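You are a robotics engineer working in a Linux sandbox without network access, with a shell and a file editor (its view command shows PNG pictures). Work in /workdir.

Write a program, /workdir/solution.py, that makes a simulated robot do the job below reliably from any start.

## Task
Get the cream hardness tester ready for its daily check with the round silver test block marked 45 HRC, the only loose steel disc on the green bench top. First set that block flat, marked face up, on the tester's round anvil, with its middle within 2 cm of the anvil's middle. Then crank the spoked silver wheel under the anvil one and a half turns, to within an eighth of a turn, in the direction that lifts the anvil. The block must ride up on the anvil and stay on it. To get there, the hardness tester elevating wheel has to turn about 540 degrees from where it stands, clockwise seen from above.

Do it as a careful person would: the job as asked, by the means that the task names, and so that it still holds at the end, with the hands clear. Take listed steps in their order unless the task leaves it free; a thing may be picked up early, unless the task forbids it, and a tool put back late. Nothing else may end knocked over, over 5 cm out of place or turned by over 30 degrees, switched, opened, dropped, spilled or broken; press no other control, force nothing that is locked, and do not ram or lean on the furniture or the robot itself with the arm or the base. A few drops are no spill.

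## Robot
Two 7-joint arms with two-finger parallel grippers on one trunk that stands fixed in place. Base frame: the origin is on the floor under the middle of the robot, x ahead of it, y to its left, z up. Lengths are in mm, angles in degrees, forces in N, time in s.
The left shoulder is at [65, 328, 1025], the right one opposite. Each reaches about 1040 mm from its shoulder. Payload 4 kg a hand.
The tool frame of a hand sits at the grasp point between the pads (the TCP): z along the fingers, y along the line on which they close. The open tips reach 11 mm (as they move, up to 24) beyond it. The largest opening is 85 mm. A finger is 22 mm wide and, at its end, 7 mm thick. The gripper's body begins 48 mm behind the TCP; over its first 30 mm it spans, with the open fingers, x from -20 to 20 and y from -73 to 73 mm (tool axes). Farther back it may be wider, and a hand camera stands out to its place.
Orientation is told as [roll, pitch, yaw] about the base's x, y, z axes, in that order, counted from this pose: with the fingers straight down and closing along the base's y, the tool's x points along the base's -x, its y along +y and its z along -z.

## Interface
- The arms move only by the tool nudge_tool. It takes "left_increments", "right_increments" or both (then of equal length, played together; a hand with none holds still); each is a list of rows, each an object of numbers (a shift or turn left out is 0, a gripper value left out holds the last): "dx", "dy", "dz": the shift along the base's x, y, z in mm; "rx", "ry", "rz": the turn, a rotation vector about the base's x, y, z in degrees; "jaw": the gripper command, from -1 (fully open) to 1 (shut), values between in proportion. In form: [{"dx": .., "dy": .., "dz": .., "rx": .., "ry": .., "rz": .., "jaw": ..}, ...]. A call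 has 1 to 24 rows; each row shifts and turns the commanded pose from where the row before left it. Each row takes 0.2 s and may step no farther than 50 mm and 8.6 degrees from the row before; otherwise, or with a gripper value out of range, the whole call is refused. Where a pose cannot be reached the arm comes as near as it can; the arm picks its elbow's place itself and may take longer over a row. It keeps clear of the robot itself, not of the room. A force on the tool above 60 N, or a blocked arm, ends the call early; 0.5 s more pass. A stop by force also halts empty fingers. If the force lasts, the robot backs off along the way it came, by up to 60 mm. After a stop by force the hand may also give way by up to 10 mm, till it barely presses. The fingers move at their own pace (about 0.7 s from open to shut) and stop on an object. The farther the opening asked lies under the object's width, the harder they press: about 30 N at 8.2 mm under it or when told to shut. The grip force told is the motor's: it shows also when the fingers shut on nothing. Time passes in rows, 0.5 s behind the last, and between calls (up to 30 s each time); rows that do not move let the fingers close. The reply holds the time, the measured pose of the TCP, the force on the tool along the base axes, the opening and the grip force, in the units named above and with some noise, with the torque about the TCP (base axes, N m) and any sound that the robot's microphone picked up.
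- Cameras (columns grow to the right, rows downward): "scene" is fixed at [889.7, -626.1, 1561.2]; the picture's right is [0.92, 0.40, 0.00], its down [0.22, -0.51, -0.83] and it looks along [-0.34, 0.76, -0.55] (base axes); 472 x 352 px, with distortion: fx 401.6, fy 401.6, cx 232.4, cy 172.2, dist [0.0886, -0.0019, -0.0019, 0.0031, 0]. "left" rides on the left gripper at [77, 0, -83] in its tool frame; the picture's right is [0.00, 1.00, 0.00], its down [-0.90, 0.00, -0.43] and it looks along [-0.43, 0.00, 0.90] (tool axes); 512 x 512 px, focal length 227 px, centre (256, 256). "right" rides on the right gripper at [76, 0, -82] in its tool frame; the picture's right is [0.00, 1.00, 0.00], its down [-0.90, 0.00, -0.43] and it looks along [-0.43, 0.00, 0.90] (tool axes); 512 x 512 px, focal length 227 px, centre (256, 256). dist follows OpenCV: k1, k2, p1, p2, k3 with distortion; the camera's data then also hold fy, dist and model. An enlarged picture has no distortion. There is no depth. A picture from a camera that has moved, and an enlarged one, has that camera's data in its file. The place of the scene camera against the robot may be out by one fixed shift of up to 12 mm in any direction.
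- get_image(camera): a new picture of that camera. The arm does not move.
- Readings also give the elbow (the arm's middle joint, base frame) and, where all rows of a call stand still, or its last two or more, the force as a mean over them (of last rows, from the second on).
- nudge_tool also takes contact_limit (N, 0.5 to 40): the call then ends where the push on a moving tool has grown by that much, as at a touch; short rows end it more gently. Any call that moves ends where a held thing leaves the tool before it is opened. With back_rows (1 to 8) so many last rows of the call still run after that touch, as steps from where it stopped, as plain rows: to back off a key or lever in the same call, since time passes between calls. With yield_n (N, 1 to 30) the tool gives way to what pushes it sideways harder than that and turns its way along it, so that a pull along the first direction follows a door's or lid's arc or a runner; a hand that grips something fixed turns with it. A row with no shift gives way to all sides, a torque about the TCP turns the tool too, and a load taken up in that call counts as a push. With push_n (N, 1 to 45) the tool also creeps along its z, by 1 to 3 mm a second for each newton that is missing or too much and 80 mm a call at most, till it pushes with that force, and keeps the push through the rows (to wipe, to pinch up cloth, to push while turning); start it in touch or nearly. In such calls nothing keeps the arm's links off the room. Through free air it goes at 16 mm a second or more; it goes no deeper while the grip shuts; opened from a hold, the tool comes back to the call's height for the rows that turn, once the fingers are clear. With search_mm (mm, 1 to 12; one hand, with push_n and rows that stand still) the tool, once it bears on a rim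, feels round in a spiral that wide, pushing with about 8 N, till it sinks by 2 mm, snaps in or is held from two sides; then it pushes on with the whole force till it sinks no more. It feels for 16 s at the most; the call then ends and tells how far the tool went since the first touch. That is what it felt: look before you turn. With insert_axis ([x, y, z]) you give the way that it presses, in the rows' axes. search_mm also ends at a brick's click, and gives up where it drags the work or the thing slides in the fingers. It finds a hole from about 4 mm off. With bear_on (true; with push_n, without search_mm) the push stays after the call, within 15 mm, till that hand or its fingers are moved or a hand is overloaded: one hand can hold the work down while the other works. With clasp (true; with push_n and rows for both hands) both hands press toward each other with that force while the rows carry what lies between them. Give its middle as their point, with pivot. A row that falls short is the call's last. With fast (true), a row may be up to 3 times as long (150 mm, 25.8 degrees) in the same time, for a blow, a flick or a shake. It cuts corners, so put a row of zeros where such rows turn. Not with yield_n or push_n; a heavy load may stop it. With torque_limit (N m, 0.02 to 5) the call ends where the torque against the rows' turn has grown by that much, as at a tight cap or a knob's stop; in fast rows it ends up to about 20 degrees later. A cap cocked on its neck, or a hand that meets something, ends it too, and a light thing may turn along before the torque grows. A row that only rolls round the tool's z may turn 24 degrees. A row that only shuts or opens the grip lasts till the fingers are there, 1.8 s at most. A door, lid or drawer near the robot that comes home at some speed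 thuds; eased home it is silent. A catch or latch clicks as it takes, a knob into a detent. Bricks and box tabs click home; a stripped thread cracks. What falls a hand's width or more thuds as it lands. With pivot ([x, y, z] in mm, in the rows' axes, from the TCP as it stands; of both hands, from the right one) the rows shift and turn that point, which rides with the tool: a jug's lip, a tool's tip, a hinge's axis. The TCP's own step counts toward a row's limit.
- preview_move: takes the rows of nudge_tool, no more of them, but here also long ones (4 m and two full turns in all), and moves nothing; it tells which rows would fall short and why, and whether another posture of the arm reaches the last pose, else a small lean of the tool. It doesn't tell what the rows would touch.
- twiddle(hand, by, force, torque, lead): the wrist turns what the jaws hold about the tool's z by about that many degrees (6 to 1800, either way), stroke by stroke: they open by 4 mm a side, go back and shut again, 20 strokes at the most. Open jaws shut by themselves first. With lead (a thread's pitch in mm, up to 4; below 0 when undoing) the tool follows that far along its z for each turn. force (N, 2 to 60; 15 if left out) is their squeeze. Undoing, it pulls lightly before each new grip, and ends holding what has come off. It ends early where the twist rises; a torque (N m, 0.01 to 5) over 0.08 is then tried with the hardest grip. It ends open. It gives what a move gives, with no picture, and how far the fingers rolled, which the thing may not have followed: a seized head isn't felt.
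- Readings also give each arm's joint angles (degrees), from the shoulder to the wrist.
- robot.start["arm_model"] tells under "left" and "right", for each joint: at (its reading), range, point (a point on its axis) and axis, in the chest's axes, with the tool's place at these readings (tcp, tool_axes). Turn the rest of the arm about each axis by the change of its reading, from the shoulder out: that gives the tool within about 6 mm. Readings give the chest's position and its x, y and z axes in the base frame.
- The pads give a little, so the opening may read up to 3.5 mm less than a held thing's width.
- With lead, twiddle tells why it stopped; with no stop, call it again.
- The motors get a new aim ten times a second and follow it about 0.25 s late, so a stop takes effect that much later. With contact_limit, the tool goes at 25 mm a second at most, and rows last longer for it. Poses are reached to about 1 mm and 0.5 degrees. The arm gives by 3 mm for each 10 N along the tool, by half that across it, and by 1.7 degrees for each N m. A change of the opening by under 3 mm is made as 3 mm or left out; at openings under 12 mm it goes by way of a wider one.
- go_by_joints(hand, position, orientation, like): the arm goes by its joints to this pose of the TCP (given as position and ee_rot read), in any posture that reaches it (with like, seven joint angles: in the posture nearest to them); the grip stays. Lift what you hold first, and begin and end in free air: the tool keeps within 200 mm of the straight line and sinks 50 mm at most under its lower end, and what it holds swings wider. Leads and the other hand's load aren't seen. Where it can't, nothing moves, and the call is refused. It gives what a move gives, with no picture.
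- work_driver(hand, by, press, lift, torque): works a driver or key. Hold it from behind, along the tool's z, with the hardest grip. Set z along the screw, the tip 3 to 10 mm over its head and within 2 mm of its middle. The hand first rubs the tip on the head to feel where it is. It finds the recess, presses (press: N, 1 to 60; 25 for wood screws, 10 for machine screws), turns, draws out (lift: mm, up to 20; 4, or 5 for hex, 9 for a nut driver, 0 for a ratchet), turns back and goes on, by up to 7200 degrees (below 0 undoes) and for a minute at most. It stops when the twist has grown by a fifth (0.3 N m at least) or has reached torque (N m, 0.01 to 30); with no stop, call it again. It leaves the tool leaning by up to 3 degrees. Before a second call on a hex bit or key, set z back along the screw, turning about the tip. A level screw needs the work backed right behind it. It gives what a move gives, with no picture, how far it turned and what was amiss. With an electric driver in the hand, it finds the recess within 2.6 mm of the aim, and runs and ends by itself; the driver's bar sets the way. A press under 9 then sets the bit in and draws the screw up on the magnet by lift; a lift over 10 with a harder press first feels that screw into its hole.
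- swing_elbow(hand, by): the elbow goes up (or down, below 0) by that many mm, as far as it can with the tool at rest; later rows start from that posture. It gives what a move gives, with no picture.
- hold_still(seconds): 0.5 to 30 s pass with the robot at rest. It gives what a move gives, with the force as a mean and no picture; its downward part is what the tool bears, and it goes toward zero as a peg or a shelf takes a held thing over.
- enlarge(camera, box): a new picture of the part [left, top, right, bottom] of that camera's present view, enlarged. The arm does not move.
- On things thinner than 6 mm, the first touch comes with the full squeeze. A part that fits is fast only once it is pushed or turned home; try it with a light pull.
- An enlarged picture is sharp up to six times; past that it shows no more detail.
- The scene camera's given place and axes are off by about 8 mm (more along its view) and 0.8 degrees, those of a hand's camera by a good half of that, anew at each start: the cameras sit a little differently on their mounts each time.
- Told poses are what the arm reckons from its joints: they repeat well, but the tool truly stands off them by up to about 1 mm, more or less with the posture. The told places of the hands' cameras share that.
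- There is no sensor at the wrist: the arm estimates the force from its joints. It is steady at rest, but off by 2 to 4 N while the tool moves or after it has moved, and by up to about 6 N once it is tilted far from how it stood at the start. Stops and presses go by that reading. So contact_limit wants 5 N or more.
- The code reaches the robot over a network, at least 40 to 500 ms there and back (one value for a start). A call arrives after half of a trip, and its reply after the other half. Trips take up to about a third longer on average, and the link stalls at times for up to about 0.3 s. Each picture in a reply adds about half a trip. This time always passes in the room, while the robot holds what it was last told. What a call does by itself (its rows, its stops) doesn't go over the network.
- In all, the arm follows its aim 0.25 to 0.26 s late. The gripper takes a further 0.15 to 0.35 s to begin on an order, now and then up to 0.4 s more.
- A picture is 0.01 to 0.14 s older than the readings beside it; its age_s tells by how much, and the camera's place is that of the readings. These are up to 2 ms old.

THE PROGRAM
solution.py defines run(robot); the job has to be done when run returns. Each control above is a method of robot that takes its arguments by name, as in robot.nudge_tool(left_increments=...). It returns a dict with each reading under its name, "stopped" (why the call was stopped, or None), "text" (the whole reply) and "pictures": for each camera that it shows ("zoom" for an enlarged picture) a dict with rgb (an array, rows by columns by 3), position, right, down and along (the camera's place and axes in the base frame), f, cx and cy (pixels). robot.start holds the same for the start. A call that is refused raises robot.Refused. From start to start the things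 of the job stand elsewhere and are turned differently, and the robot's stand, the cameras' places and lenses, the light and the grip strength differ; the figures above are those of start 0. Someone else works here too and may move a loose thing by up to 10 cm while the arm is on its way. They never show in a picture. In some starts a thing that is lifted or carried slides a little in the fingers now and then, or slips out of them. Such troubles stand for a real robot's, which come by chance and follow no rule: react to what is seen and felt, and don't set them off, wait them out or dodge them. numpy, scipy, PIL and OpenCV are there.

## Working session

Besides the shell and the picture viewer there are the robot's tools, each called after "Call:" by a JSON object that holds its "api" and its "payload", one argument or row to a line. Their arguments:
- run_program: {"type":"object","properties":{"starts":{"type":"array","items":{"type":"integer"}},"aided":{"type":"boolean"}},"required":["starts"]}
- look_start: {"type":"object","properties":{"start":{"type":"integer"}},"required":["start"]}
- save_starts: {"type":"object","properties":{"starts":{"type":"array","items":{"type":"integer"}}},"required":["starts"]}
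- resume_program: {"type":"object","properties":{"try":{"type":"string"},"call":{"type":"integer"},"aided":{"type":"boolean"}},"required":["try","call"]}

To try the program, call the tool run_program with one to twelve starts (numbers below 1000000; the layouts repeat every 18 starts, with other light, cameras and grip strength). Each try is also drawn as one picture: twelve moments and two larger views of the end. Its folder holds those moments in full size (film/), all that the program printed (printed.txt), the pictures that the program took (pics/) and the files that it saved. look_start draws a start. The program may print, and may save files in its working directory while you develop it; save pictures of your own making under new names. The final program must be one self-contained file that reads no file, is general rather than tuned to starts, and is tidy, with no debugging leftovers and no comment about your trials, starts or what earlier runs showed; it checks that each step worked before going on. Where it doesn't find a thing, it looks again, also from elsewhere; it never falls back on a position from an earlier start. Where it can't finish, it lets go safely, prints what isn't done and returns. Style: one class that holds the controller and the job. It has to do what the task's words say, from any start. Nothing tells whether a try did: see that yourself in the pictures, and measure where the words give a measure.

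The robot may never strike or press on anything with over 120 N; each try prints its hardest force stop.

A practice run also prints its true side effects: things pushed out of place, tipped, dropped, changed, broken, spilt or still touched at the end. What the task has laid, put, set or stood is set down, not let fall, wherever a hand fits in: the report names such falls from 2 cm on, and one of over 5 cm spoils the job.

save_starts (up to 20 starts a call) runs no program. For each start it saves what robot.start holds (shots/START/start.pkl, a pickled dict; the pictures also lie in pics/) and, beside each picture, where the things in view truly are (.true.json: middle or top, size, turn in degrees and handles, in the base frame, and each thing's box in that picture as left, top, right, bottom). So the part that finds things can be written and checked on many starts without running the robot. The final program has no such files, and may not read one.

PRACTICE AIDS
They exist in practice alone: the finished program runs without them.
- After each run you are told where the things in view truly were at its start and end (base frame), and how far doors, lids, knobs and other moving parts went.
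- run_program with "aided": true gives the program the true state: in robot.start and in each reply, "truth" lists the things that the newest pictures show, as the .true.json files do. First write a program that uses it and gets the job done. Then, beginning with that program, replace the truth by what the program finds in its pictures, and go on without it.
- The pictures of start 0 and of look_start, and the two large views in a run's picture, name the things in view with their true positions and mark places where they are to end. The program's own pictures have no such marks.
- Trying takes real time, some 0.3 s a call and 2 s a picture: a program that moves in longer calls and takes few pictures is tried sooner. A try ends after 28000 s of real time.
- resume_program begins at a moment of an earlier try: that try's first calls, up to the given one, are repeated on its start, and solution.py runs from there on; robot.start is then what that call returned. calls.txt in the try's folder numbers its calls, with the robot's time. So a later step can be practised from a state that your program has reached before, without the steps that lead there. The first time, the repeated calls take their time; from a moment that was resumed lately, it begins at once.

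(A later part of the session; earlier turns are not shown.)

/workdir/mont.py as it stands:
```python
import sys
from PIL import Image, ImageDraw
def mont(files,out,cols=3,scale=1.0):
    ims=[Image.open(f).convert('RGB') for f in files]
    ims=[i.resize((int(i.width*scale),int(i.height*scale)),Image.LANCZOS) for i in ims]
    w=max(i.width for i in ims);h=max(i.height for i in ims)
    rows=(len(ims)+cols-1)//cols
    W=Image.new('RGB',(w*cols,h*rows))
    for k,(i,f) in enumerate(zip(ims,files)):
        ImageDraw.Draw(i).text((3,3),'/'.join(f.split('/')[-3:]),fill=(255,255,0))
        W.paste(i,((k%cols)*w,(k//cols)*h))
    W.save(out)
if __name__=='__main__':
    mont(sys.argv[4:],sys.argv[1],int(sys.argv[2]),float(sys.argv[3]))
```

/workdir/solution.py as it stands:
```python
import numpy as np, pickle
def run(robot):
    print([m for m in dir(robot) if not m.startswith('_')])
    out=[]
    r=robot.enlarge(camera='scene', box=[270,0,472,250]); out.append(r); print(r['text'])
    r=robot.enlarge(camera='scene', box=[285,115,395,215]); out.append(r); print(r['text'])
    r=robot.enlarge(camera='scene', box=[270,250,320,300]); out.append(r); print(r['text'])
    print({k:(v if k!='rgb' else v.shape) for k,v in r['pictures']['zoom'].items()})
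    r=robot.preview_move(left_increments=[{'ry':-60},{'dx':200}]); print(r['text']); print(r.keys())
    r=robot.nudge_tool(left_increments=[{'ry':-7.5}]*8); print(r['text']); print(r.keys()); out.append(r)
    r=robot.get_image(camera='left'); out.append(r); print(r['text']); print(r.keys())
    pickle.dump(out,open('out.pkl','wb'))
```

View /workdir/view/m.png

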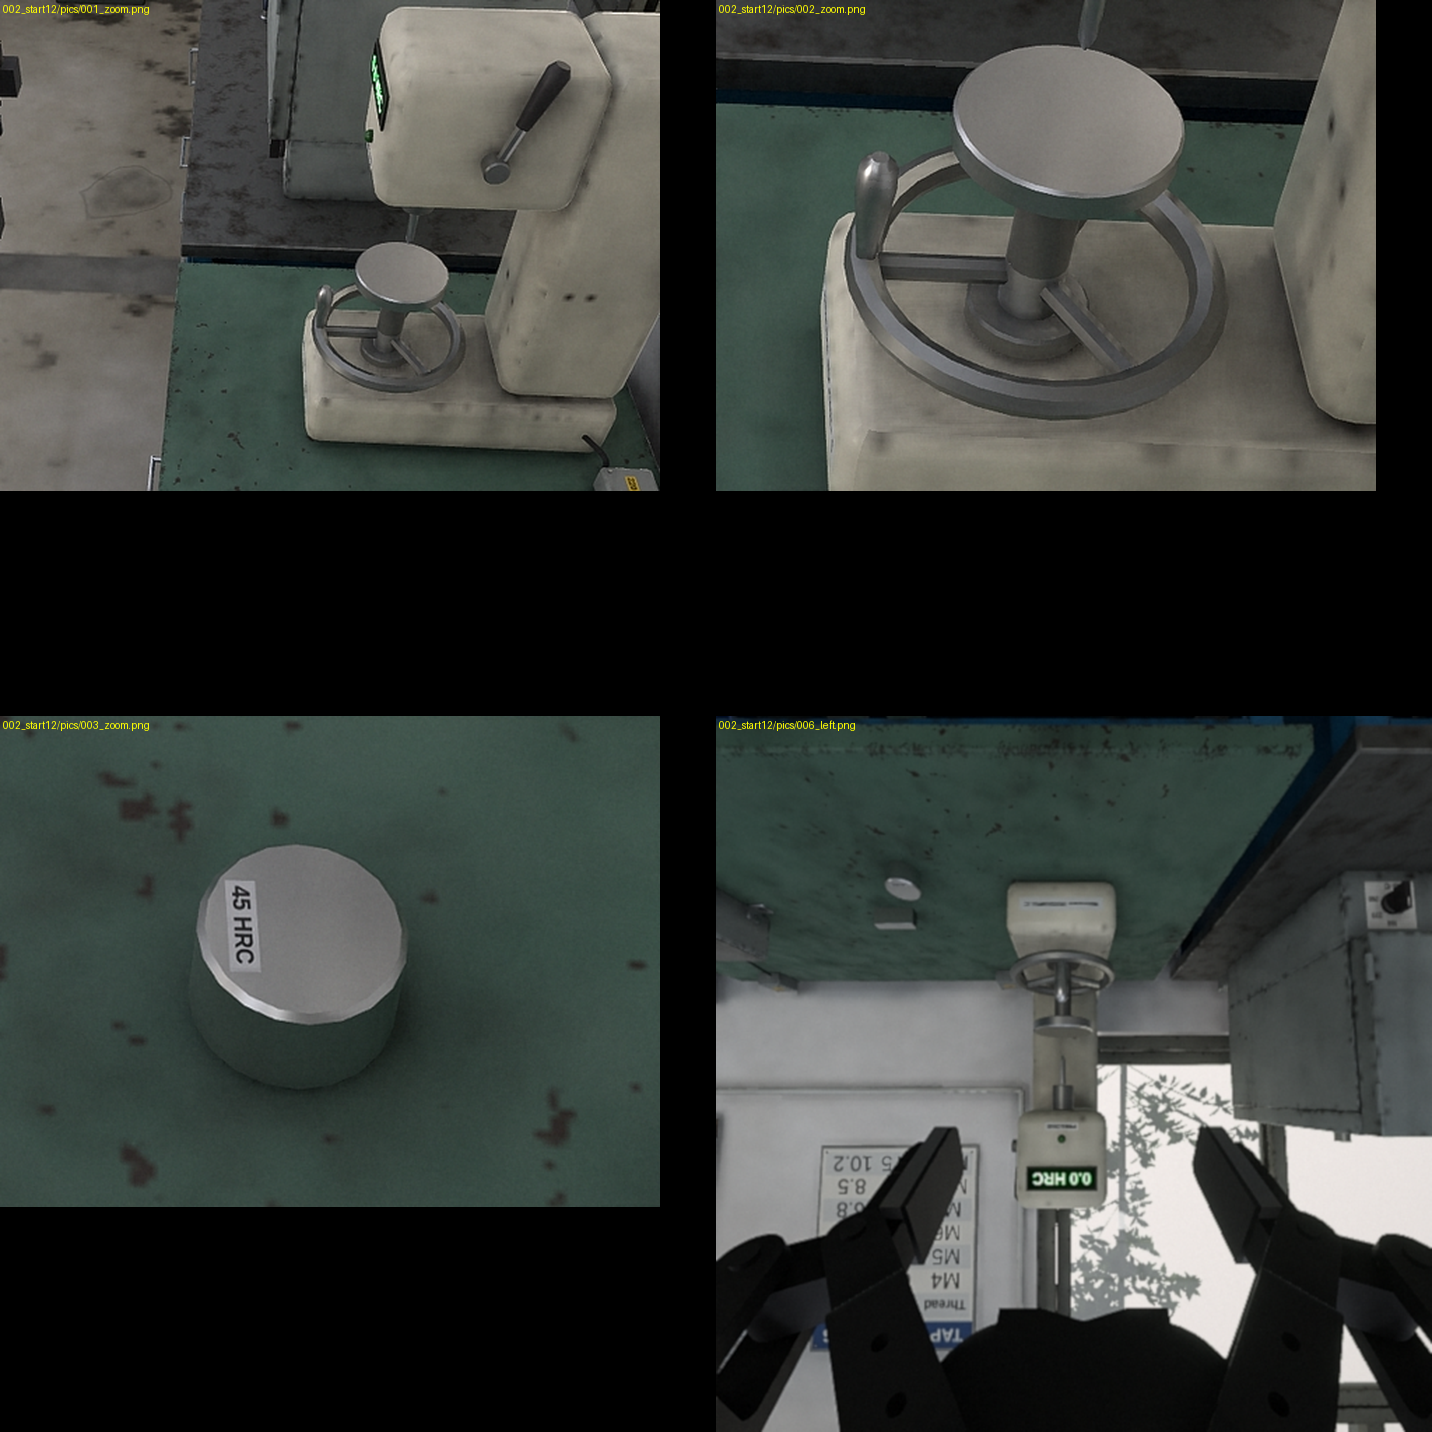

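```bash
cd /workdir; cat > lib.txt <<'EOF'
import numpy as np, pickle
from scipy.spatial.transform import Rotation as Rot
R0=np.diag([-1.,1.,-1.])
def aim(h,t,roll=0):
    h,t=np.radians([h,t])
    z=np.array([np.sin(t)*np.cos(h),np.sin(t)*np.sin(h),-np.cos(t)])
    x=np.array([np.cos(t)*np.cos(h),np.cos(t)*np.sin(h),np.sin(t)])
    return np.column_stack([x,np.cross(z,x),z])@Rot.from_euler('z',roll,degrees=True).as_matrix()
class B:
    def __init__(s,robot):
        s.r=robot; s.st=dict(robot.start); s.pics=[]
    def take(s,r):
        s.st.update({k:v for k,v in r.items() if k not in('pictures',)})
        if r['stopped']: print('STOPPED',r['stopped'])
        return r
    def pose(s,h):
        return np.array(s.st[h+'_position']), Rot.from_euler('xyz',s.st[h+'_ee_rot'],degrees=True).as_matrix()@R0
    def rows(s,h,rows,**k):
        for i in range(0,len(rows),24):
            r=s.take(s.r.nudge_tool(**{h+'_increments':rows[i:i+24]},**k))
            if r['stopped']: break
        return r
    def move(s,h,p=None,R=None,jaw=None,step=40,turn=8,**k):
        p0,Ra=s.pose(h)
        d=np.zeros(3) if p is None else np.array(p,float)-p0
        w=np.zeros(3) if R is None else Rot.from_matrix(R@Ra.T).as_rotvec(degrees=True)
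        n=int(max(1,np.ceil(np.linalg.norm(d)/step),np.ceil(np.linalg.norm(w)/turn)))
        row=dict(zip(['dx','dy','dz','rx','ry','rz'],map(float,np.r_[d,w]/n)))
        if jaw is not None: row['jaw']=jaw
        r=s.rows(h,[row]*n,**k)
        s.say(h)
        return r
    def say(s,h):
        print('%.1f'%s.st['time'],h,s.st[h+'_position'],s.st[h+'_ee_rot'],'F',s.st[h+'_ft_force'],'T',s.st[h+'_torque'],'gap',s.st[h+'_finger_gap'],s.st[h+'_grasp_force'],'J',s.st[h+'_joint angles'],'E',s.st[h+'_elbow'])
    def roll(s,h,by):
        p,R=s.pose(h); n=int(np.ceil(abs(by)/20)); w=R[:,2]*by/n
        s.rows(h,[dict(rx=float(w[0]),ry=float(w[1]),rz=float(w[2]))]*n); s.say(h)
    def pic(s,c,box=None,tag=''):
        r=s.r.get_image(camera=c) if box is None else s.r.enlarge(camera=c,box=[int(round(v)) for v in box])
        p=list(r['pictures'].values())[0]; p['cam']=c; p['tag']=tag; p['truth']=r.get('truth'); p['st']={k:v for k,v in s.st.items() if k.startswith(('left_','right_'))}
        s.pics.append(p); return p
    def save(s): pickle.dump(s.pics,open('pics.pkl','wb'))
def proj(p,X):
    d=np.asarray(X,float)-p['position']
    z=d@p['along']; x=d@p['right']/z; y=d@p['down']/z
    if 'dist' in p:
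        k1,k2,p1,p2,k3=p['dist']; r2=x*x+y*y; g=1+k1*r2+k2*r2**2+k3*r2**3
        x,y=x*g+2*p1*x*y+p2*(r2+2*x*x), y*g+p1*(r2+2*y*y)+2*p2*x*y
    return np.stack([p['cx']+p['f']*x,p['cy']+p.get('fy',p['f'])*y],-1)
def boxat(p,X,rad):
    u=proj(p,X); r=p['f']*rad/((np.asarray(X)-p['position'])@p['along']); H,W=p['rgb'].shape[:2]
    return [max(0,u[0]-r),max(0,u[1]-r),min(W,u[0]+r),min(H,u[1]+r)]
EOF
cat lib.txt > solution.py; cat >> solution.py <<'EOF'
def run(robot):
    b=B(robot)
    b.move('left',[450,200,1250],aim(0,45,180))
    b.roll('left',-180)
    b.move('left',[640,150,1120],aim(0,90,0))
    p=b.pic('left')
    b.move('right',[600,-200,1150],aim(60,65,180))
    p=b.pic('right')
    b.pic('right',boxat(p,[880,150,1130],220))
    b.pic('right',boxat(p,[560,150,1150],150))
    p=b.pic('scene')
    b.pic('scene',boxat(p,[560,150,1150],150))
    b.move('left',[640,150,1120],aim(0,65,0))
    b.move('left',[640,150,1120],aim(0,115,0))
    p=b.pic('left')
    b.pic('left',boxat(p,[880,150,1200],150))
    b.move('left',[640,150,930],aim(0,115,0))
    p=b.pic('left')
    b.pic('left',boxat(p,[880,150,1020],150))
    b.save()
EOF
```

```text
(no output)
```

```bash
cd /workdir; python3 - <<'EOF'
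exec(open('lib.txt').read())
import json
def ray(p,u,v):
    d=np.array(p['along'])+np.array(p['right'])*(u-p['cx'])/p['f']+np.array(p['down'])*(v-p['cy'])/p['f']
    return d
def onz(p,u,v,z):
    d=ray(p,u,v); o=np.array(p['position']); return o+d*(z-o[2])/d[2]
p=json.load(open('start0/pics/000_left.json'))
print('bench edge',onz(p,100,281,850),onz(p,345,281,850))
print('robot table', onz(p,100,117,740), onz(p,370,113,740))
p=json.load(open('start0/pics/000_right.json'))
print('bench edge',onz(p,100,267,850),'bar',onz(p,227,366,870),onz(p,254,366,870),'box',onz(p,135,318,850))
EOF
```

```text
bench edge [ 547.51603625 -192.91082577  850.        ] [548.43570545 441.87365687 850.        ]
robot table [ 171.96147602 -149.13269648  740.        ] [164.79678661 473.75956516 740.        ]
bench edge [ 543.18640913 -531.88093899  850.        ] bar [ 876.42147484 -229.98639463  870.        ] [ 876.52475265 -147.39382303  870.        ] box [ 706.19759985 -481.77072917  850.        ]
```

```bash
cd /workdir; sed -i "s/\[640,150,930\],aim(0,115,0)/[640,150,960],aim(0,95,0)/" solution.py; tail -8 solution.py
```

```text
    b.move('left',[640,150,1120],aim(0,65,0))
    b.move('left',[640,150,1120],aim(0,115,0))
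    p=b.pic('left')
    b.pic('left',boxat(p,[880,150,1200],150))
    b.move('left',[640,150,960],aim(0,95,0))
    p=b.pic('left')
    b.pic('left',boxat(p,[880,150,1020],150))
    b.save()
```

Call:
{"api": "run_program", "payload": {
  "starts": [12],
  "aided": true
}}

```text
start 12: the program ran to its end; ended at 17 s after 17 calls; force stops 0; side effects: none; picture: runs/003_start12/film.png
truly, at the start (base frame, mm): test block middle [754.0, -124.0, 868.0], turned -88.0 degrees; hardness tester anvil top [880.0, 150.0, 1110.0], turned -90.0 degrees; hardness tester elevating wheel middle [875.0, 150.0, 991.0], turned to -0.0 degrees (shut 0.0, open 720.0)
truly, at the end (base frame, mm): test block middle [754.0, -124.0, 868.0], turned -88.0 degrees; hardness tester anvil top [880.0, 150.0, 1110.0], turned -90.0 degrees; hardness tester elevating wheel middle [875.0, 150.0, 991.0], turned to -0.0 degrees (shut 0.0, open 720.0); hardness tester anvil middle [880.0, 150.0, 1076.0], slid to -0.0 (shut 0.0, open 14.0); testing bench blocks drawer middle [744.0, 70.0, 667.0], slid to 0.0 (shut 0.0, open 360.0); hardness tester indenter middle [880.0, 150.0, 1199.0], slid to -0.0 (shut 0.0, open 4.0); ground die middle [870.0, -202.0, 868.0], turned -90.0 degrees
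truly, parts that move: hardness tester elevating wheel turns from 0 (shut) to 720 (open) degrees: -0 at the start, -0 to -0 on the way, -0 at the end; hardness tester indenter slides from 0 (shut) to 4 (open) mm: -0 at the start, -0 to -0 on the way, -0 at the end; hardness tester anvil slides from 0 (shut) to 14 (open) mm: -0 at the start, -0 to -0 on the way, -0 at the end; hardness tester load lever turns from 0 (shut) to 70 (open) degrees: -0 at the start, -0 to -0 on the way, -0 at the end; testing bench blocks drawer slides from 0 (shut) to 360 (open) mm: 0 at the start, 0 to 0 on the way, 0 at the end
1.8 left [449.0, 199.9, 1249.6] [0.2, -44.7, 0.1] F [-2.0, -0.3, 0.4] T [-0.07, -0.36, 0.01] gap 85.2 0.1 J [25.8, -13.2, -7.9, 96.5, 25.2, 60.2, 140.3] E [-25.0, 377.0, 1434.1]
4.7 left [450.1, 200.4, 1249.8] [-0.3, 44.6, -179.4] F [-1.9, -1.5, 0.0] T [0.05, -0.44, 0.17] gap 85.2 0.0 J [-65.9, -35.8, -43.3, 95.5, -39.0, 67.7, 18.7] E [-49.0, 104.9, 1362.9]
8.1 left [639.1, 149.9, 1120.1] [13.2, 90.0, -166.8] F [-3.5, -1.1, 0.1] T [-0.27, -0.42, 0.31] gap 85.2 0.0 J [-115.2, -33.6, -131.8, 126.7, -24.6, -53.8, -10.9] E [145.8, 108.9, 1372.0]
10.2 right [445.1, -130.2, 1228.0] [8.8, -21.6, 16.7] F [0.0, 1.4, 1.9] T [-0.17, 0.12, -0.05] gap 85.2 0.1 J [24.6, 1.1, 2.1, 76.7, -6.8, 80.0, 175.7] E [70.0, -332.0, 1445.0]
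12.3 left [639.8, 149.2, 1119.3] [0.0, 64.8, 179.8] F [-1.6, -2.1, -1.1] T [-0.03, -0.57, 0.37] gap 85.2 0.1 J [-104.6, -23.0, -116.3, 111.5, -34.0, -4.7, 9.8] E [89.0, 162.0, 1409.8]
14.4 left [640.2, 150.4, 1120.3] [-179.8, 65.0, 0.5] F [-5.1, -1.6, -0.8] T [-0.24, -0.17, 0.45] gap 85.2 0.1 J [-116.9, -61.8, -128.1, 124.0, -40.3, -82.8, -31.2] E [214.9, -9.9, 1219.1]
16.3 left [640.0, 150.5, 959.8] [-177.4, 84.7, 2.6] F [-2.3, -0.5, 1.1] T [-0.22, -0.14, 0.33] gap 85.2 0.0 J [-119.1, -68.2, -137.3, 126.6, -36.3, -76.1, -34.8] E [236.9, -21.0, 1176.9]
```

```bash
cd /workdir; ls runs/003_start12/pics/*.png; python3 mont.py view/m.png 3 1.0 $(ls runs/003_start12/pics/*.png | tail -n +4)
```

```text
runs/003_start12/pics/000_left.png
runs/003_start12/pics/000_right.png
runs/003_start12/pics/000_scene.png
runs/003_start12/pics/005_left.png
runs/003_start12/pics/007_right.png
runs/003_start12/pics/008_zoom.png
runs/003_start12/pics/009_zoom.png
runs/003_start12/pics/010_scene.png
runs/003_start12/pics/011_zoom.png
runs/003_start12/pics/014_left.png
runs/003_start12/pics/015_zoom.png
runs/003_start12/pics/018_left.png
runs/003_start12/pics/019_zoom.png
```

View /workdir/view/m.png

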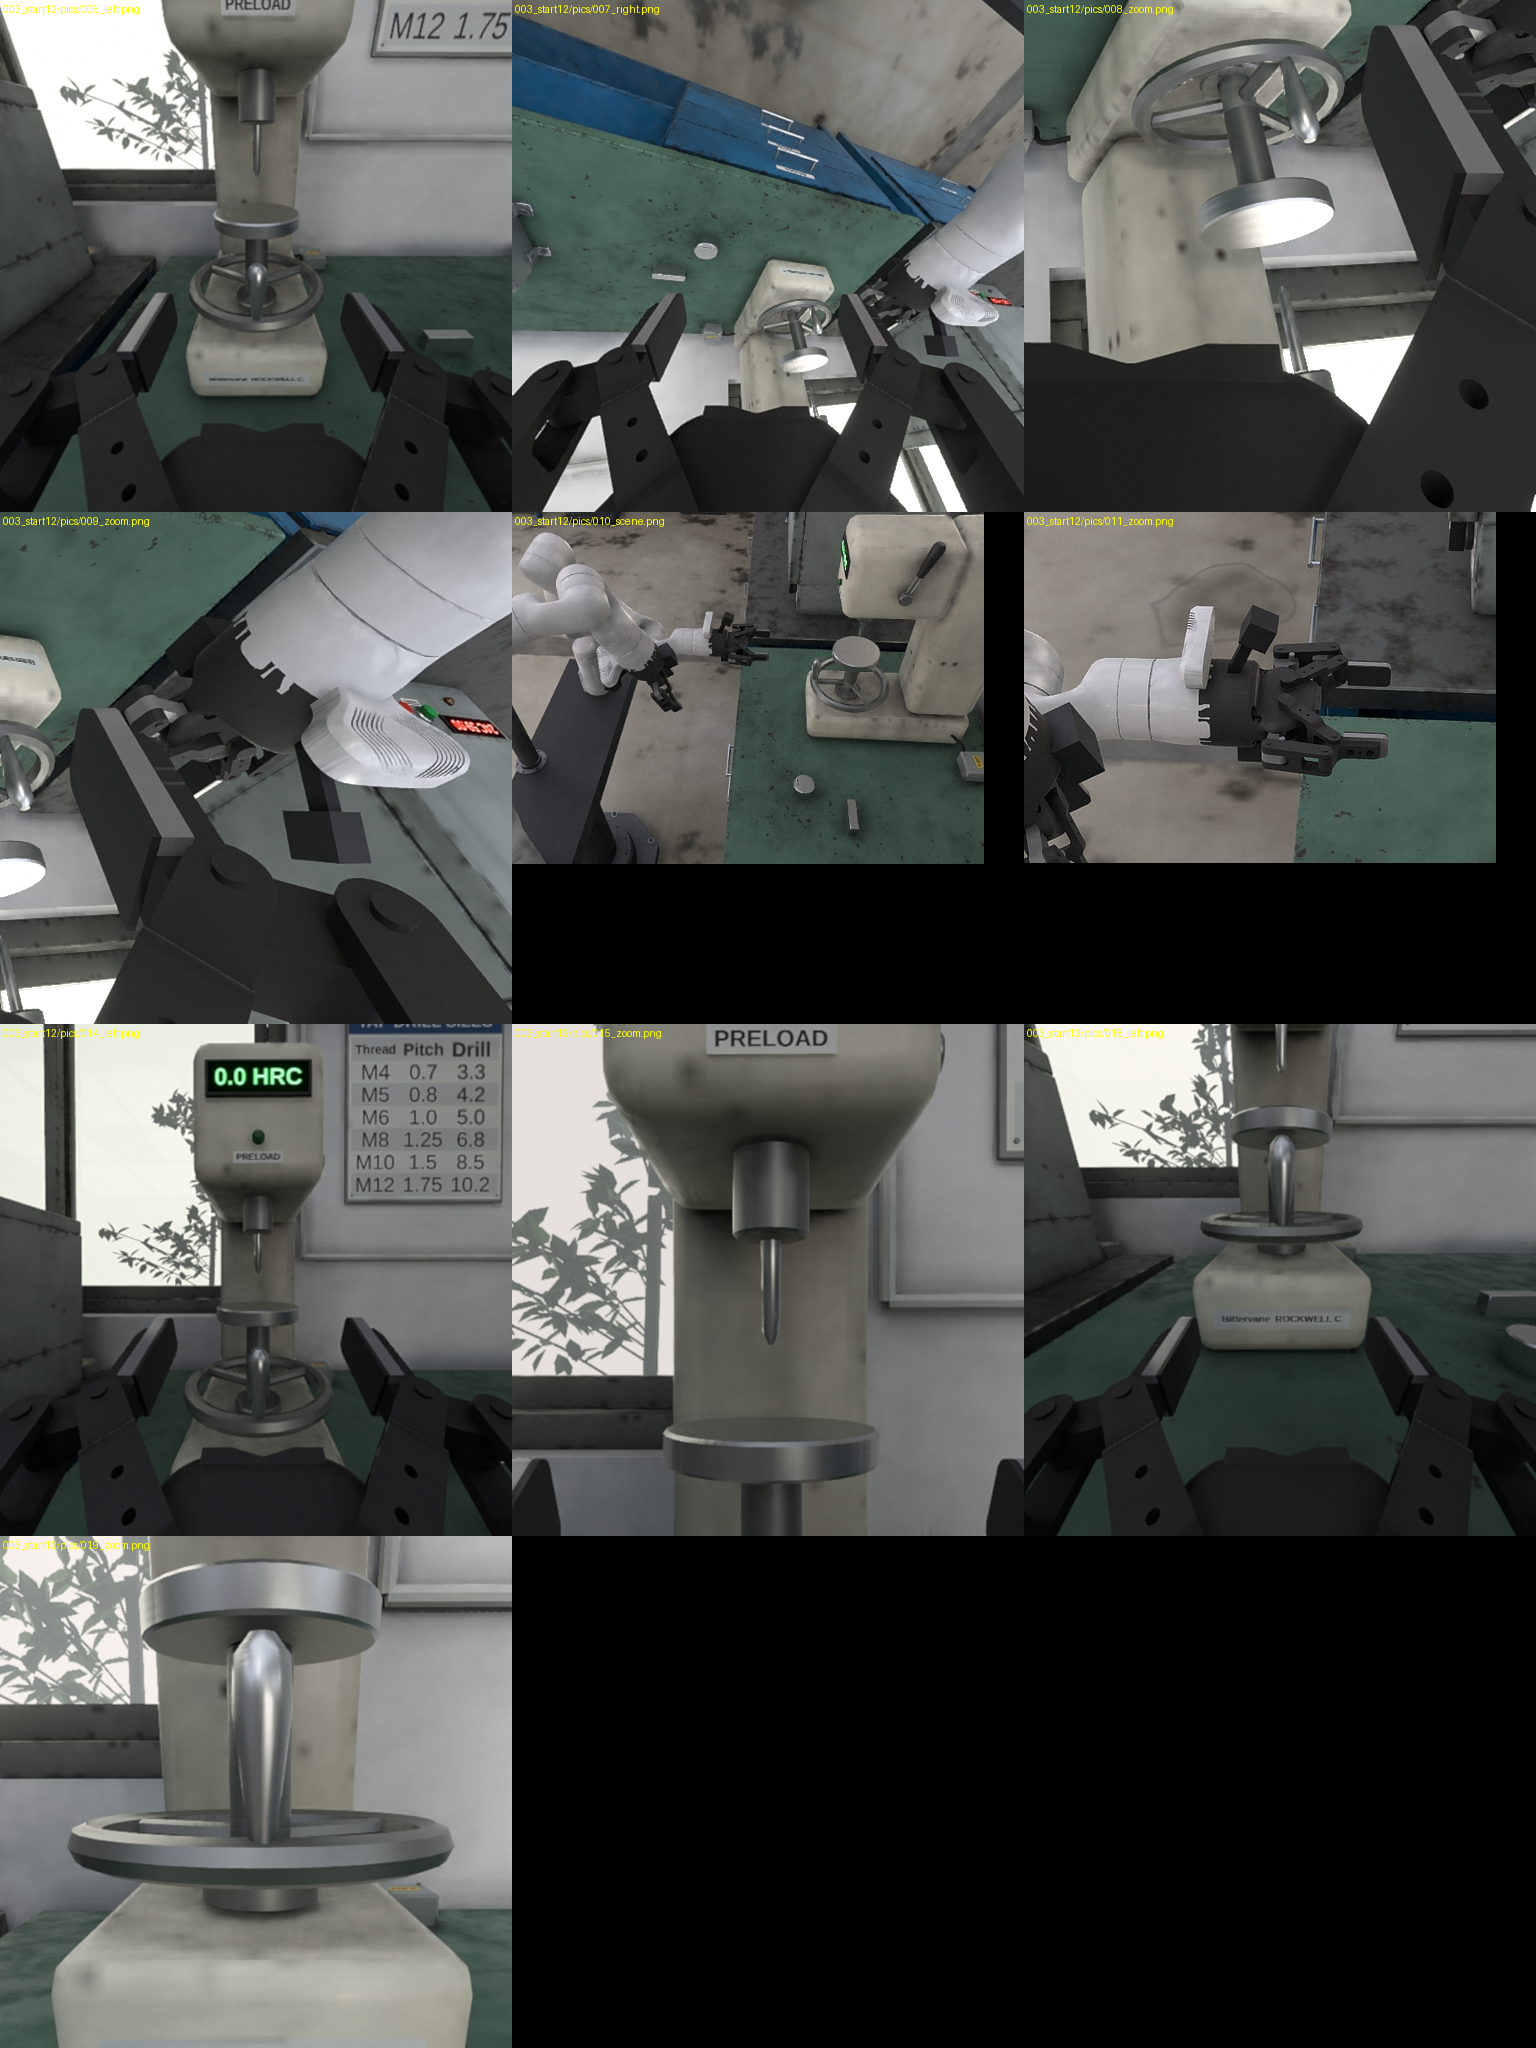

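```bash
cd /workdir; python3 - <<'EOF'
exec(open('lib.txt').read())
import json
np.set_printoptions(precision=1,suppress=True)
def L(f):
    p=json.load(open(f)); return {k:(np.array(v) if isinstance(v,list) else v) for k,v in p.items()}
def ray(p,u,v): return p['along']+p['right']*(u-p['cx'])/p['f']+p['down']*(v-p['cy'])/p['f']
def on(p,u,v,ax,val):
    d=ray(p,u,v); o=p['position']; return o+d*(val-o[ax])/d[ax]
D='runs/003_start12/pics/'
p=L(D+'015_zoom.json'); print(p)
for n,(u,v,x) in dict(tip=(771-512,1345-1024,880),holderbotL=(733-512,1234-1024,880),holderbotR=(809-512,1234-1024,880),holdertop=(733-512,1148-1024,880),anvL=(664-512,1434-1024,880),anvR=(878-512,1434-1024,880),anvbotL=(664-512,1462-1024,880),postL=(741-512,1500-1024,880),postR=(801-512,1500-1024,880),pinL=(761-512,1280-1024,880),pinR=(781-512,1280-1024,880)).items(): print(n,on(p,u,v,0,x))
p=L(D+'019_zoom.json'); print(p)
for n,(u,v,x) in dict(htop=(261,1630-1536,782),hL=(231,1680-1536,782),hR=(293,1680-1536,782),hbot=(261,1841-1536,782),rimtop=(261,1846-1536,775),rimbot=(261,1886-1536,778),rimL=(68,1846-1536,862),rimR=(454,1846-1536,862),collarL=(203,1900-1536,880)).items(): print(n,on(p,u,v,0,x))
p=L('runs/002_start12/pics/001_zoom.json')
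for n,(u,v,y) in dict(basefrontbot=(308,436,40),basefronttop=(305,395,40),colfrontbot=(498,388,70),headfrontbot=(385,203,70),headfronttop=(392,12,70),headback=(570,205,70),tip=(409,243,150),baseback=(610,448,40)).items(): print(n,on(p,u/1.4,v/1.4,1,y))
p=L(D+'011_zoom.json')
for n,(u,v,y) in dict(tipL=(1390,668,150+46),tipR=(1388,740,150-46),camA=(1253,607,170),camB=(1279,613,170),camC=(1240,636,130),camD=(1265,645,130),camE=(1262,655,130),whiteTop=(1213,607,190),whiteB=(1188,688,110),wristA=(1150,659,150),wristB=(1150,738,150)).items(): print(n,on(p,u-1024,v-512,1,y))
EOF
python3 -c "
from PIL import Image
a=Image.open('/workdir/runs/003_start12/pics/011_zoom.png').resize((1416,1053),Image.LANCZOS); a.save('/workdir/view/m.png')"
```

```text
{'position': array([ 531.3,  149.2, 1155.2]), 'right': array([ 0., -1., -0.]), 'down': array([-0.,  0., -1.]), 'along': array([ 1.,  0., -0.]), 'f': 594.1, 'cx': 253.4, 'cy': 337.0, 'age_s': 0.115}
tip [ 880.   148.1 1162. ]
holderbotL [ 880.   170.1 1227.2]
holderbotR [ 880.   125.6 1226.9]
holdertop [ 880.   169.9 1277.5]
anvL [ 880.   211.3 1110. ]
anvR [ 880.    85.5 1109.5]
anvbotL [ 880.   211.4 1093.5]
postL [ 880.   166.1 1071. ]
postR [ 880.   130.9 1070.9]
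pinL [ 880.   153.8 1200.2]
pinR [ 880.   142.1 1200.1]
{'position': array([ 549.3,  149.7, 1029.3]), 'right': array([-0., -1., -0.]), 'down': array([-0.3,  0. , -0.9]), 'along': array([ 0.9,  0. , -0.3]), 'f': 536.6, 'cx': 257.2, 'cy': 436.5, 'age_s': 0.119}
htop [ 782.   147.7 1080.1]
hL [ 782.   159.3 1063.5]
hR [ 782.   135.4 1063.4]
hbot [ 782.   147.9 1002.9]
rimtop [ 775.   148.  1001.7]
rimbot [778.  148.  984.5]
rimL [862.  257.5 991.7]
rimR [862.   37.  990.4]
collarL [880.  183.6 955.9]
basefrontbot [789.7  40.  893.2]
basefronttop [777.1  40.  982.2]
colfrontbot [1047.1   70.   975.3]
headfrontbot [ 842.7   70.  1289.1]
headfronttop [ 814.    70.  1522.1]
headback [1054.    70.  1292.8]
tip [ 901.9  150.  1164.9]
baseback [1220.8   40.   887.9]
tipL [ 670.9  196.  1137.8]
tipR [ 669.6  104.  1135.7]
camA [ 555.   170.  1219.4]
camB [ 576.4  170.  1213.9]
camC [ 547.2  130.  1220.1]
camD [ 567.2  130.  1211.6]
camE [ 564.5  130.  1201.3]
whiteTop [ 519.4  190.  1203.4]
whiteB [ 504.9  110.  1181.1]
wristA [ 468.8  150.  1178. ]
wristB [ 461.9  150.  1089.4]
```

View /workdir/view/m.png

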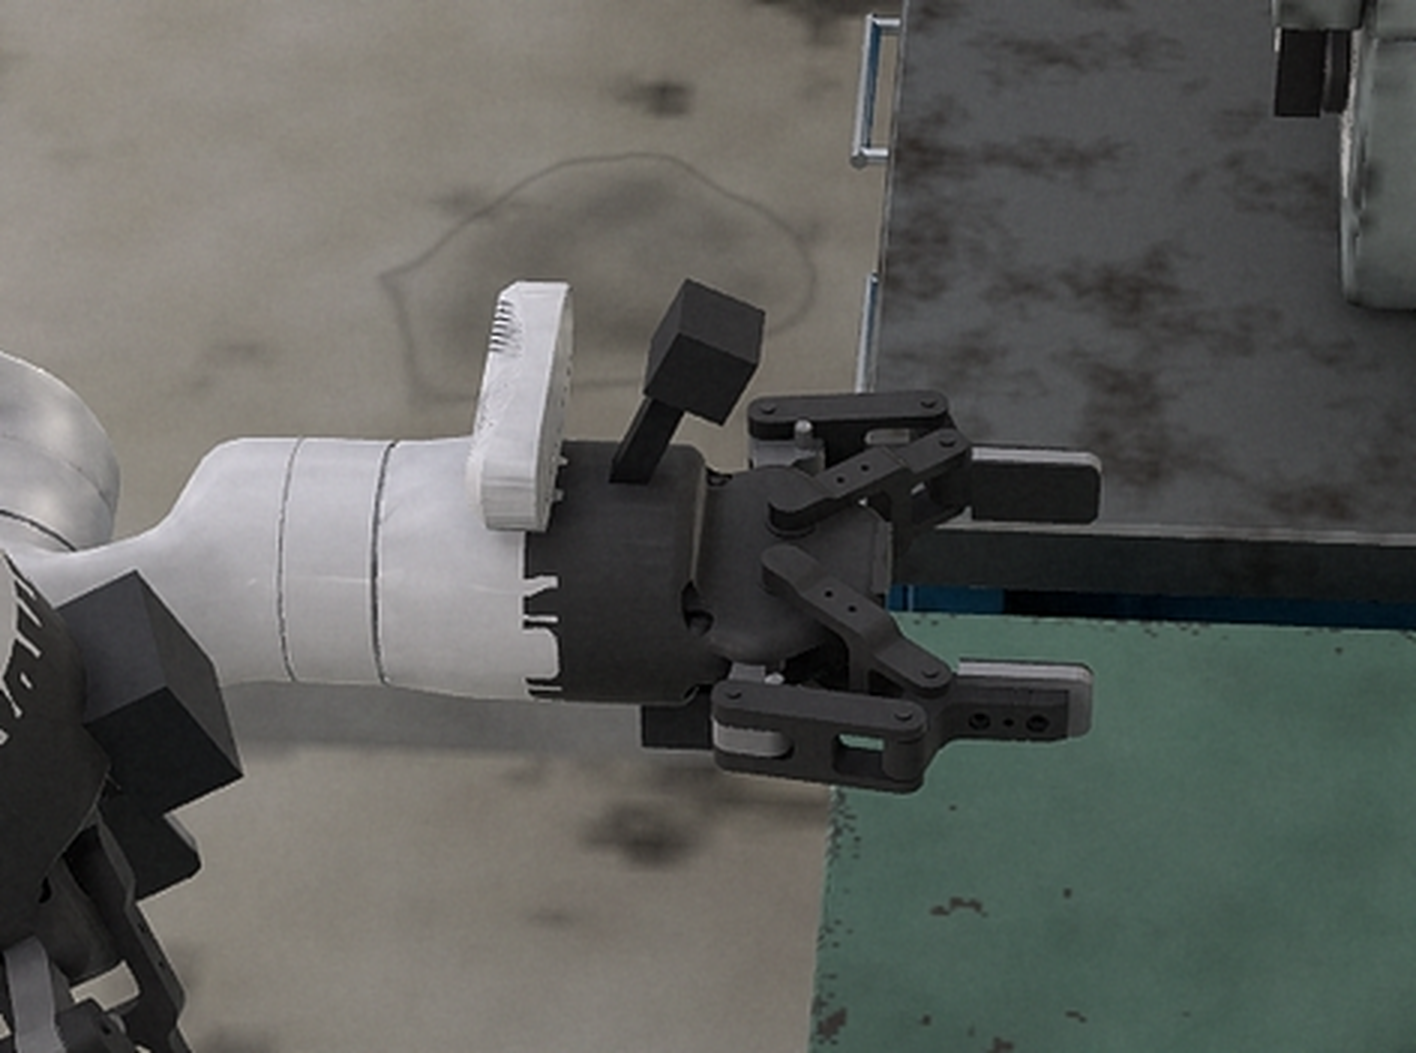

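```bash
cd /workdir; cat > kin.py <<'EOF'
exec(open('/workdir/lib.txt').read())
from scipy.optimize import least_squares
np.set_printoptions(precision=1,suppress=True,linewidth=200)
S=pickle.load(open('/workdir/shots/12/start.pkl','rb'))
def fk(h,q):
    m=S['arm_model'][h]; R=np.eye(3); t=np.zeros(3); pts=[]
    for a,p,ax,qq in zip(m['at'],m['point'],m['axis'],q):
        ax=np.array(ax)/np.linalg.norm(ax); p=np.array(p)
        pts.append(R@p+t)
        Q=Rot.from_rotvec(ax*np.radians(qq-a)).as_matrix()
        t=t+R@(p-Q@p); R=R@Q
    c=np.array(S['chest position'])
    return R@np.array(m['tcp'])+t+c, R@np.array(m['tool_axes']).T, np.array(pts)+c
def ik(h,p,R,like):
    m=S['arm_model'][h]; lo,hi=np.array(m['range']).T
    def f(q):
        a,b,_=fk(h,q); return np.r_[a-p,Rot.from_matrix(b@R.T).as_rotvec()*300,0.01*(q-like)*[1,.3,2,.3,.3,.3,.3]]
    r=least_squares(f,np.clip(like,lo+1,hi-1),bounds=(lo,hi)); return r.x,np.linalg.norm(r.fun[:6]),fk(h,r.x)[2]
if __name__=='__main__':
    like=np.array([15,30,0,100,0,-50,-90.])
    for p,hh,t in [((560,100,1150),0,85),((930,100,1130),-15,68),((930,50,1130),-15,68),((930,100,1130),0,68),((830,150,1130),-15,68),((754,-184,870),-36,65),((850,-300,870),-38,65),((652,-29,870),-31,65),((560,-29,870),-31,65),((560,-29,950),-31,65)]:
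        q,e,P=ik('left',np.array(p,float),aim(hh,t),like); print(p,hh,t,q,'%.1f'%e,'elbow',P[3],'wrist',P[5])
    for c in [(930,100),(880,50),(830,150)]:
        for a in [-40,-30,-15,0,15,30,45,60,75]:
            d=np.array([np.cos(np.radians(-a)),np.sin(np.radians(-a))])
            p=np.r_[c-98*d,992]
            q,e,P=ik('left',p,aim(-a,62,90),np.array([15,30,0,100,0,-50,0.])); print(c,a,q,'%.1f'%e,'elbow',P[3],'wrist',P[5])
EOF
python3 kin.py
cat lib.txt > solution.py; cat >> solution.py <<'EOF'
def euler(R): return [float(v) for v in Rot.from_matrix(R@R0.T).as_euler('xyz',degrees=True)]
def run(robot):
    b=B(robot)
    b.move('right',[330,-420,1270],None)
    r=b.take(robot.go_by_joints(hand='left',position=[600,100,1200],orientation=euler(aim(-15,70)),like=[15,0,0,110,0,-20,-90])); print(r['text'])
    p=b.pic('left')
    sc=robot.start['pictures']['scene']
    c=np.array([520,100,1200.]); v=c-sc['position']; v/=np.linalg.norm(v)
    z=np.array([1.,0,0]); z-=v*(z@v); z/=np.linalg.norm(z); y=-v; x=np.cross(y,z)
    if x[2]<0: x,y=-x,-y
    b.move('left',c+z*80,np.column_stack([x,y,z]))
    b.pic('scene',boxat(sc,c,130))
    b.move('left',None,np.column_stack([x,y,z])@Rot.from_euler('z',90,degrees=True).as_matrix(),jaw=0.0)
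    b.pic('scene',boxat(sc,c,130))
    b.rows('left',[{'jaw':0.55}]); b.say('left')
    b.pic('scene',boxat(sc,c,130))
    b.pic('left')
    b.save()
EOF
```

```text
(560, 100, 1150) 0 85 [ 45.3  15.8  -5.7 127.9 -58.8 -64.7  31.5] 0.0 elbow [ 144.1  253.  1429.7] wrist [ 251.7  100.1 1176.9]
(930, 100, 1130) -15 68 [13.1 46.8 -3.6 55.7  8.9  9.7 -6.6] 0.0 elbow [ 359.7  266.  1313.1] wrist [ 652.8  174.4 1245.9]
(930, 50, 1130) -15 68 [ 18.4  49.1  -1.6  50.9  21.   12.9 -21. ] 0.0 elbow [ 363.4  234.7 1300.2] wrist [ 652.8  124.4 1245.9]
(930, 100, 1130) 0 68 [ 21.9  48.9   1.1  51.2  55.9  23.4 -62.6] 0.0 elbow [ 356.5  217.  1301.1] wrist [ 643.1  100.  1246. ]
(830, 150, 1130) -15 68 [ 12.9  31.6   1.5  84.1  42.3  -5.1 -41.6] 0.0 elbow [ 276.5  286.  1382.8] wrist [ 552.9  224.3 1246. ]
(754, -184, 870) -36 65 [ 36.9  60.8   0.5  75.9  -1.1 -21.7   0.3] 0.0 elbow [ 357.   113.6 1229.6] wrist [ 527.1  -19.  1000.8]
(850, -300, 870) -38 65 [38.6 86.3 -1.3 13.2  4.2 15.6 -3.2] 0.0 elbow [ 391.7   72.5 1052.2] wrist [ 629.  -127.2 1000.8]
(652, -29, 870) -31 65 [ 30.7  49.   -0.8 113.5  -0.6 -47.6   0.8] 0.0 elbow [ 336.   172.6 1300.6] wrist [ 411.6  115.6 1000.8]
(560, -29, 870) -31 65 [ 37.6  46.7  -2.4 127.7  -9.5 -59.7   2.9] 0.0 elbow [ 305.8  147.5 1313.2] wrist [ 319.6  115.6 1000.8]
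(560, -29, 950) -31 65 [ 37.5  33.3  -2.5 127.  -11.7 -45.8   5.8] 0.0 elbow [ 246.5  193.8 1376.4] wrist [ 319.6  115.6 1080.8]
(930, 100) -40 [ 40.4  80.6  93.9   2.  -33.3  82.2  14. ] 16.1 elbow [ 384.7   69.6 1087.4] wrist [ 628.7 -123.4 1133.3]
(930, 100) -30 [37.3 64.8  0.6 37.3 64.  64.  -0.3] 0.0 elbow [ 366.5  103.9 1203.6] wrist [ 608.5  -85.6 1137.4]
(930, 100) -15 [ 32.6  51.5   0.3  66.7  78.4  41.4 -11.9] 0.0 elbow [ 340.7  157.2 1286.2] wrist [ 571.4    3.9 1137.4]
(930, 100) 0 [ 24.3  44.7  -0.6  81.7 -74.9 -22.8 151.9] 0.0 elbow [ 332.2  213.2 1323.6] wrist [ 558.7  100.1 1137.2]
(930, 100) 15 [ 16.9  42.4   4.   86.6  11.2 -11.2  77.1] 0.0 elbow [ 333.5  252.7 1335. ] wrist [ 571.4  196.3 1137.3]
(930, 100) 30 [  5.7  44.8   2.1  81.4  76.1 -24.1  26.6] 0.0 elbow [ 355.7  305.8 1323.1] wrist [ 608.6  285.7 1137.4]
(930, 100) 45 [ -1.4  51.7   3.6  66.2  99.3 -44.   12.2] 0.0 elbow [ 390.5  343.8 1284.8] wrist [ 667.6  362.5 1137.4]
(930, 100) 60 [ -6.7  65.3   3.7  36.3 112.3 -66.1   0.6] 0.0 elbow [ 439.2  379.9 1200.3] wrist [ 744.4  421.5 1137.4]
(930, 100) 75 [ -7.1  81.4 119.3   2.   -0.3 -83.7 -11.3] 39.8 elbow [ 471.9  396.6 1081.9] wrist [ 778.6  447.7 1128.4]
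(880, 50) -40 [ 45.8  80.3  85.8   2.  -24.1  87.2  11.3] 13.0 elbow [ 358.3   40.  1089. ] wrist [ 582.6 -175.6 1134.5]
(880, 50) -30 [43.  63.5  0.2 40.2 64.8 68.7 -4.6] 0.0 elbow [ 339.2   77.  1212. ] wrist [ 558.5 -135.6 1137.4]
(880, 50) -15 [ 38.8  50.1  -0.6  69.8  78.7  47.2 -16.1] 0.0 elbow [ 315.1  131.8 1294.3] wrist [ 521.4  -46.1 1137.4]
(880, 50) 0 [59.2 50.3 49.5 87.6 12.9 -0.4 35.7] 0.0 elbow [ 233.8   53.4 1289.9] wrist [ 508.8   50.1 1137.4]
(880, 50) 15 [ 23.8  39.1   3.5  93.7 -16.8 -15.1 101.4] 0.0 elbow [ 305.4  227.7 1350.8] wrist [ 521.4  146.3 1137.3]
(880, 50) 30 [ 11.3  40.2   1.2  91.3  56.2 -21.3  44.5] 0.0 elbow [ 327.7  281.9 1345.7] wrist [ 558.6  235.7 1137.4]
(880, 50) 45 [  3.3  45.6   2.8  79.6  89.9 -38.8  22.3] 0.0 elbow [ 360.8  318.4 1318.7] wrist [ 617.6  312.6 1137.4]
(880, 50) 60 [ -2.3  55.5   3.6  57.9 106.4 -58.6  11.6] 0.0 elbow [ 406.8  349.5 1262.3] wrist [ 694.4  371.5 1137.4]
(880, 50) 75 [ -6.1  80.2  10.3   2.  108.7 -86.1 -11. ] 1.2 elbow [ 472.   379.5 1095.3] wrist [ 782.2  408.3 1137.1]
(830, 150) -40 [ 40.6  56.4  -0.2  56.   66.6  72.  -16.3] 0.0 elbow [ 329.7  106.  1257.3] wrist [ 545.6  -88.6 1137.4]
(830, 150) -30 [ 38.7  48.1  -0.7  74.2  75.   59.2 -22.8] 0.0 elbow [ 307.7  138.3 1305.6] wrist [ 508.5  -35.6 1137.4]
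(830, 150) -15 [ 33.1  39.1  -1.1  93.8  94.8  42.4 -34.1] 0.0 elbow [ 285.3  189.9 1351.2] wrist [ 471.4   53.9 1137.4]
(830, 150) 0 [ 24.5  33.5   0.5 105.8 -49.6 -28.  124. ] 0.0 elbow [ 273.6  238.7 1375.5] wrist [ 458.7  150.2 1137.2]
(830, 150) 15 [ 13.1  31.8   2.4 109.3  10.4 -23.4  81.2] 0.0 elbow [ 277.7  285.1 1381.9] wrist [ 471.4  246.3 1137.3]
(830, 150) 30 [  1.1  34.5   2.9 103.6  61.5 -32.4  47.1] 0.0 elbow [ 298.6  330.9 1371.3] wrist [ 508.6  335.7 1137.4]
(830, 150) 45 [ -6.8  40.9   4.2  89.8  90.  -48.1  30.9] 0.0 elbow [ 333.4  368.  1342.3] wrist [ 567.6  412.6 1137.4]
(830, 150) 60 [-11.5  50.8   4.6  68.3 105.8 -65.8  21.2] 0.0 elbow [ 379.   400.3 1290. ] wrist [ 644.5  471.5 1137.4]
(830, 150) 75 [-14.   66.8   3.9  32.7 114.2 -86.5   8.9] 0.0 elbow [ 434.4  428.7 1189.6] wrist [ 734.   508.6 1137.4]
```

Call:
{"api": "run_program", "payload": {
  "starts": [12],
  "aided": true
}}

```text
start 12: the program ran to its end; ended at 26 s after 10 calls; force stops 0; side effects: none; picture: runs/004_start12/film.png
truly, at the start (base frame, mm): test block middle [754.0, -124.0, 868.0], turned -88.0 degrees; hardness tester anvil top [880.0, 150.0, 1110.0], turned -90.0 degrees; hardness tester elevating wheel middle [875.0, 150.0, 991.0], turned to -0.0 degrees (shut 0.0, open 720.0)
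truly, at the end (base frame, mm): test block middle [754.0, -124.0, 868.0], turned -88.0 degrees; hardness tester anvil top [880.0, 150.0, 1110.0], turned -90.0 degrees; hardness tester elevating wheel middle [875.0, 150.0, 991.0], turned to -0.0 degrees (shut 0.0, open 720.0); hardness tester indenter middle [880.0, 150.0, 1199.0], slid to -0.0 (shut 0.0, open 4.0); hardness tester anvil middle [880.0, 150.0, 1076.0], slid to -0.0 (shut 0.0, open 14.0); hardness tester load lever middle [947.0, 50.0, 1406.0], turned to -0.0 degrees (shut 0.0, open 70.0)
truly, parts that move: hardness tester elevating wheel turns from 0 (shut) to 720 (open) degrees: -0 at the start, -0 to -0 on the way, -0 at the end; hardness tester indenter slides from 0 (shut) to 4 (open) mm: -0 at the start, -0 to -0 on the way, -0 at the end; hardness tester anvil slides from 0 (shut) to 14 (open) mm: -0 at the start, -0 to -0 on the way, -0 at the end; hardness tester load lever turns from 0 (shut) to 70 (open) degrees: -0 at the start, -0 to -0 on the way, -0 at the end
4.4 right [330.1, -419.3, 1268.4] [0.4, -0.4, 0.0] F [-0.4, 1.0, 0.8] T [-0.09, -0.16, 0.04] gap 85.2 0.0 J [82.0, -17.2, 69.6, 66.9, 17.9, 117.6, 175.4] E [53.0, -448.8, 1428.1]
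time: 16.2
left_position: [599.7, 99.8, 1199.9]
left_ee_rot: [-0.5, 70.2, 164.5]
left_ft_force: [-2.1, -1.1, -0.4]
left_torque: [-0.1, -0.43, 0.23]
left_finger_gap: 85.2
left_grasp_force: 0.1
left_joint angles: [109.6, 15.2, 95.9, 115.3, 53.3, -8.1, -66.7]
left_elbow: [33.1, 216.1, 1428.8]
right_position: [330.1, -419.4, 1267.9]
right_ee_rot: [0.1, -0.3, 0.0]
right_ft_force: [-0.9, 0.1, 0.1]
right_torque: [-0.04, -0.19, 0.12]
right_finger_gap: 85.2
right_grasp_force: 0.1
right_joint angles: [81.8, -17.1, 69.5, 67.1, 18.0, 117.5, 175.4]
right_elbow: [52.9, -448.0, 1429.0]
chest position: [0.1, 0.1, 1024.6]
chest axes: [[1.0, 0.0, 0.0], [0.0, 1.0, 0.0], [0.0, 0.0, 1.0]]
21.1 left [599.6, 106.1, 1195.2] [83.8, 50.1, -90.4] F [-2.1, -0.1, -0.2] T [-0.18, -0.38, 0.11] gap 85.2 0.0 J [103.3, 35.9, 84.5, 119.8, -48.8, -23.1, -32.6] E [12.9, 83.1, 1362.0]
24.2 left [599.9, 105.8, 1195.4] [-85.4, 38.9, 97.4] F [-2.2, -1.7, 0.4] T [-0.22, -0.31, 0.41] gap 42.3 0.0 J [103.3, 37.1, 85.2, 119.7, -48.0, -22.6, 56.3] E [11.0, 75.1, 1355.9]
25.5 left [599.9, 105.9, 1195.3] [-85.4, 39.0, 97.5] F [-2.3, -1.9, 0.7] T [-0.21, -0.28, 0.42] gap 19.6 0.1 J [103.3, 37.1, 85.2, 119.7, -47.9, -22.6, 56.2] E [11.0, 75.1, 1355.9]
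```

```bash
cd /workdir; ls runs/004_start12/pics/*.png; python3 mont.py view/m.png 2 1.5 $(ls runs/004_start12/pics/*.png | tail -n +5)
```

```text
runs/004_start12/pics/000_left.png
runs/004_start12/pics/000_right.png
runs/004_start12/pics/000_scene.png
runs/004_start12/pics/004_left.png
runs/004_start12/pics/006_zoom.png
runs/004_start12/pics/009_zoom.png
runs/004_start12/pics/011_zoom.png
runs/004_start12/pics/012_left.png
```

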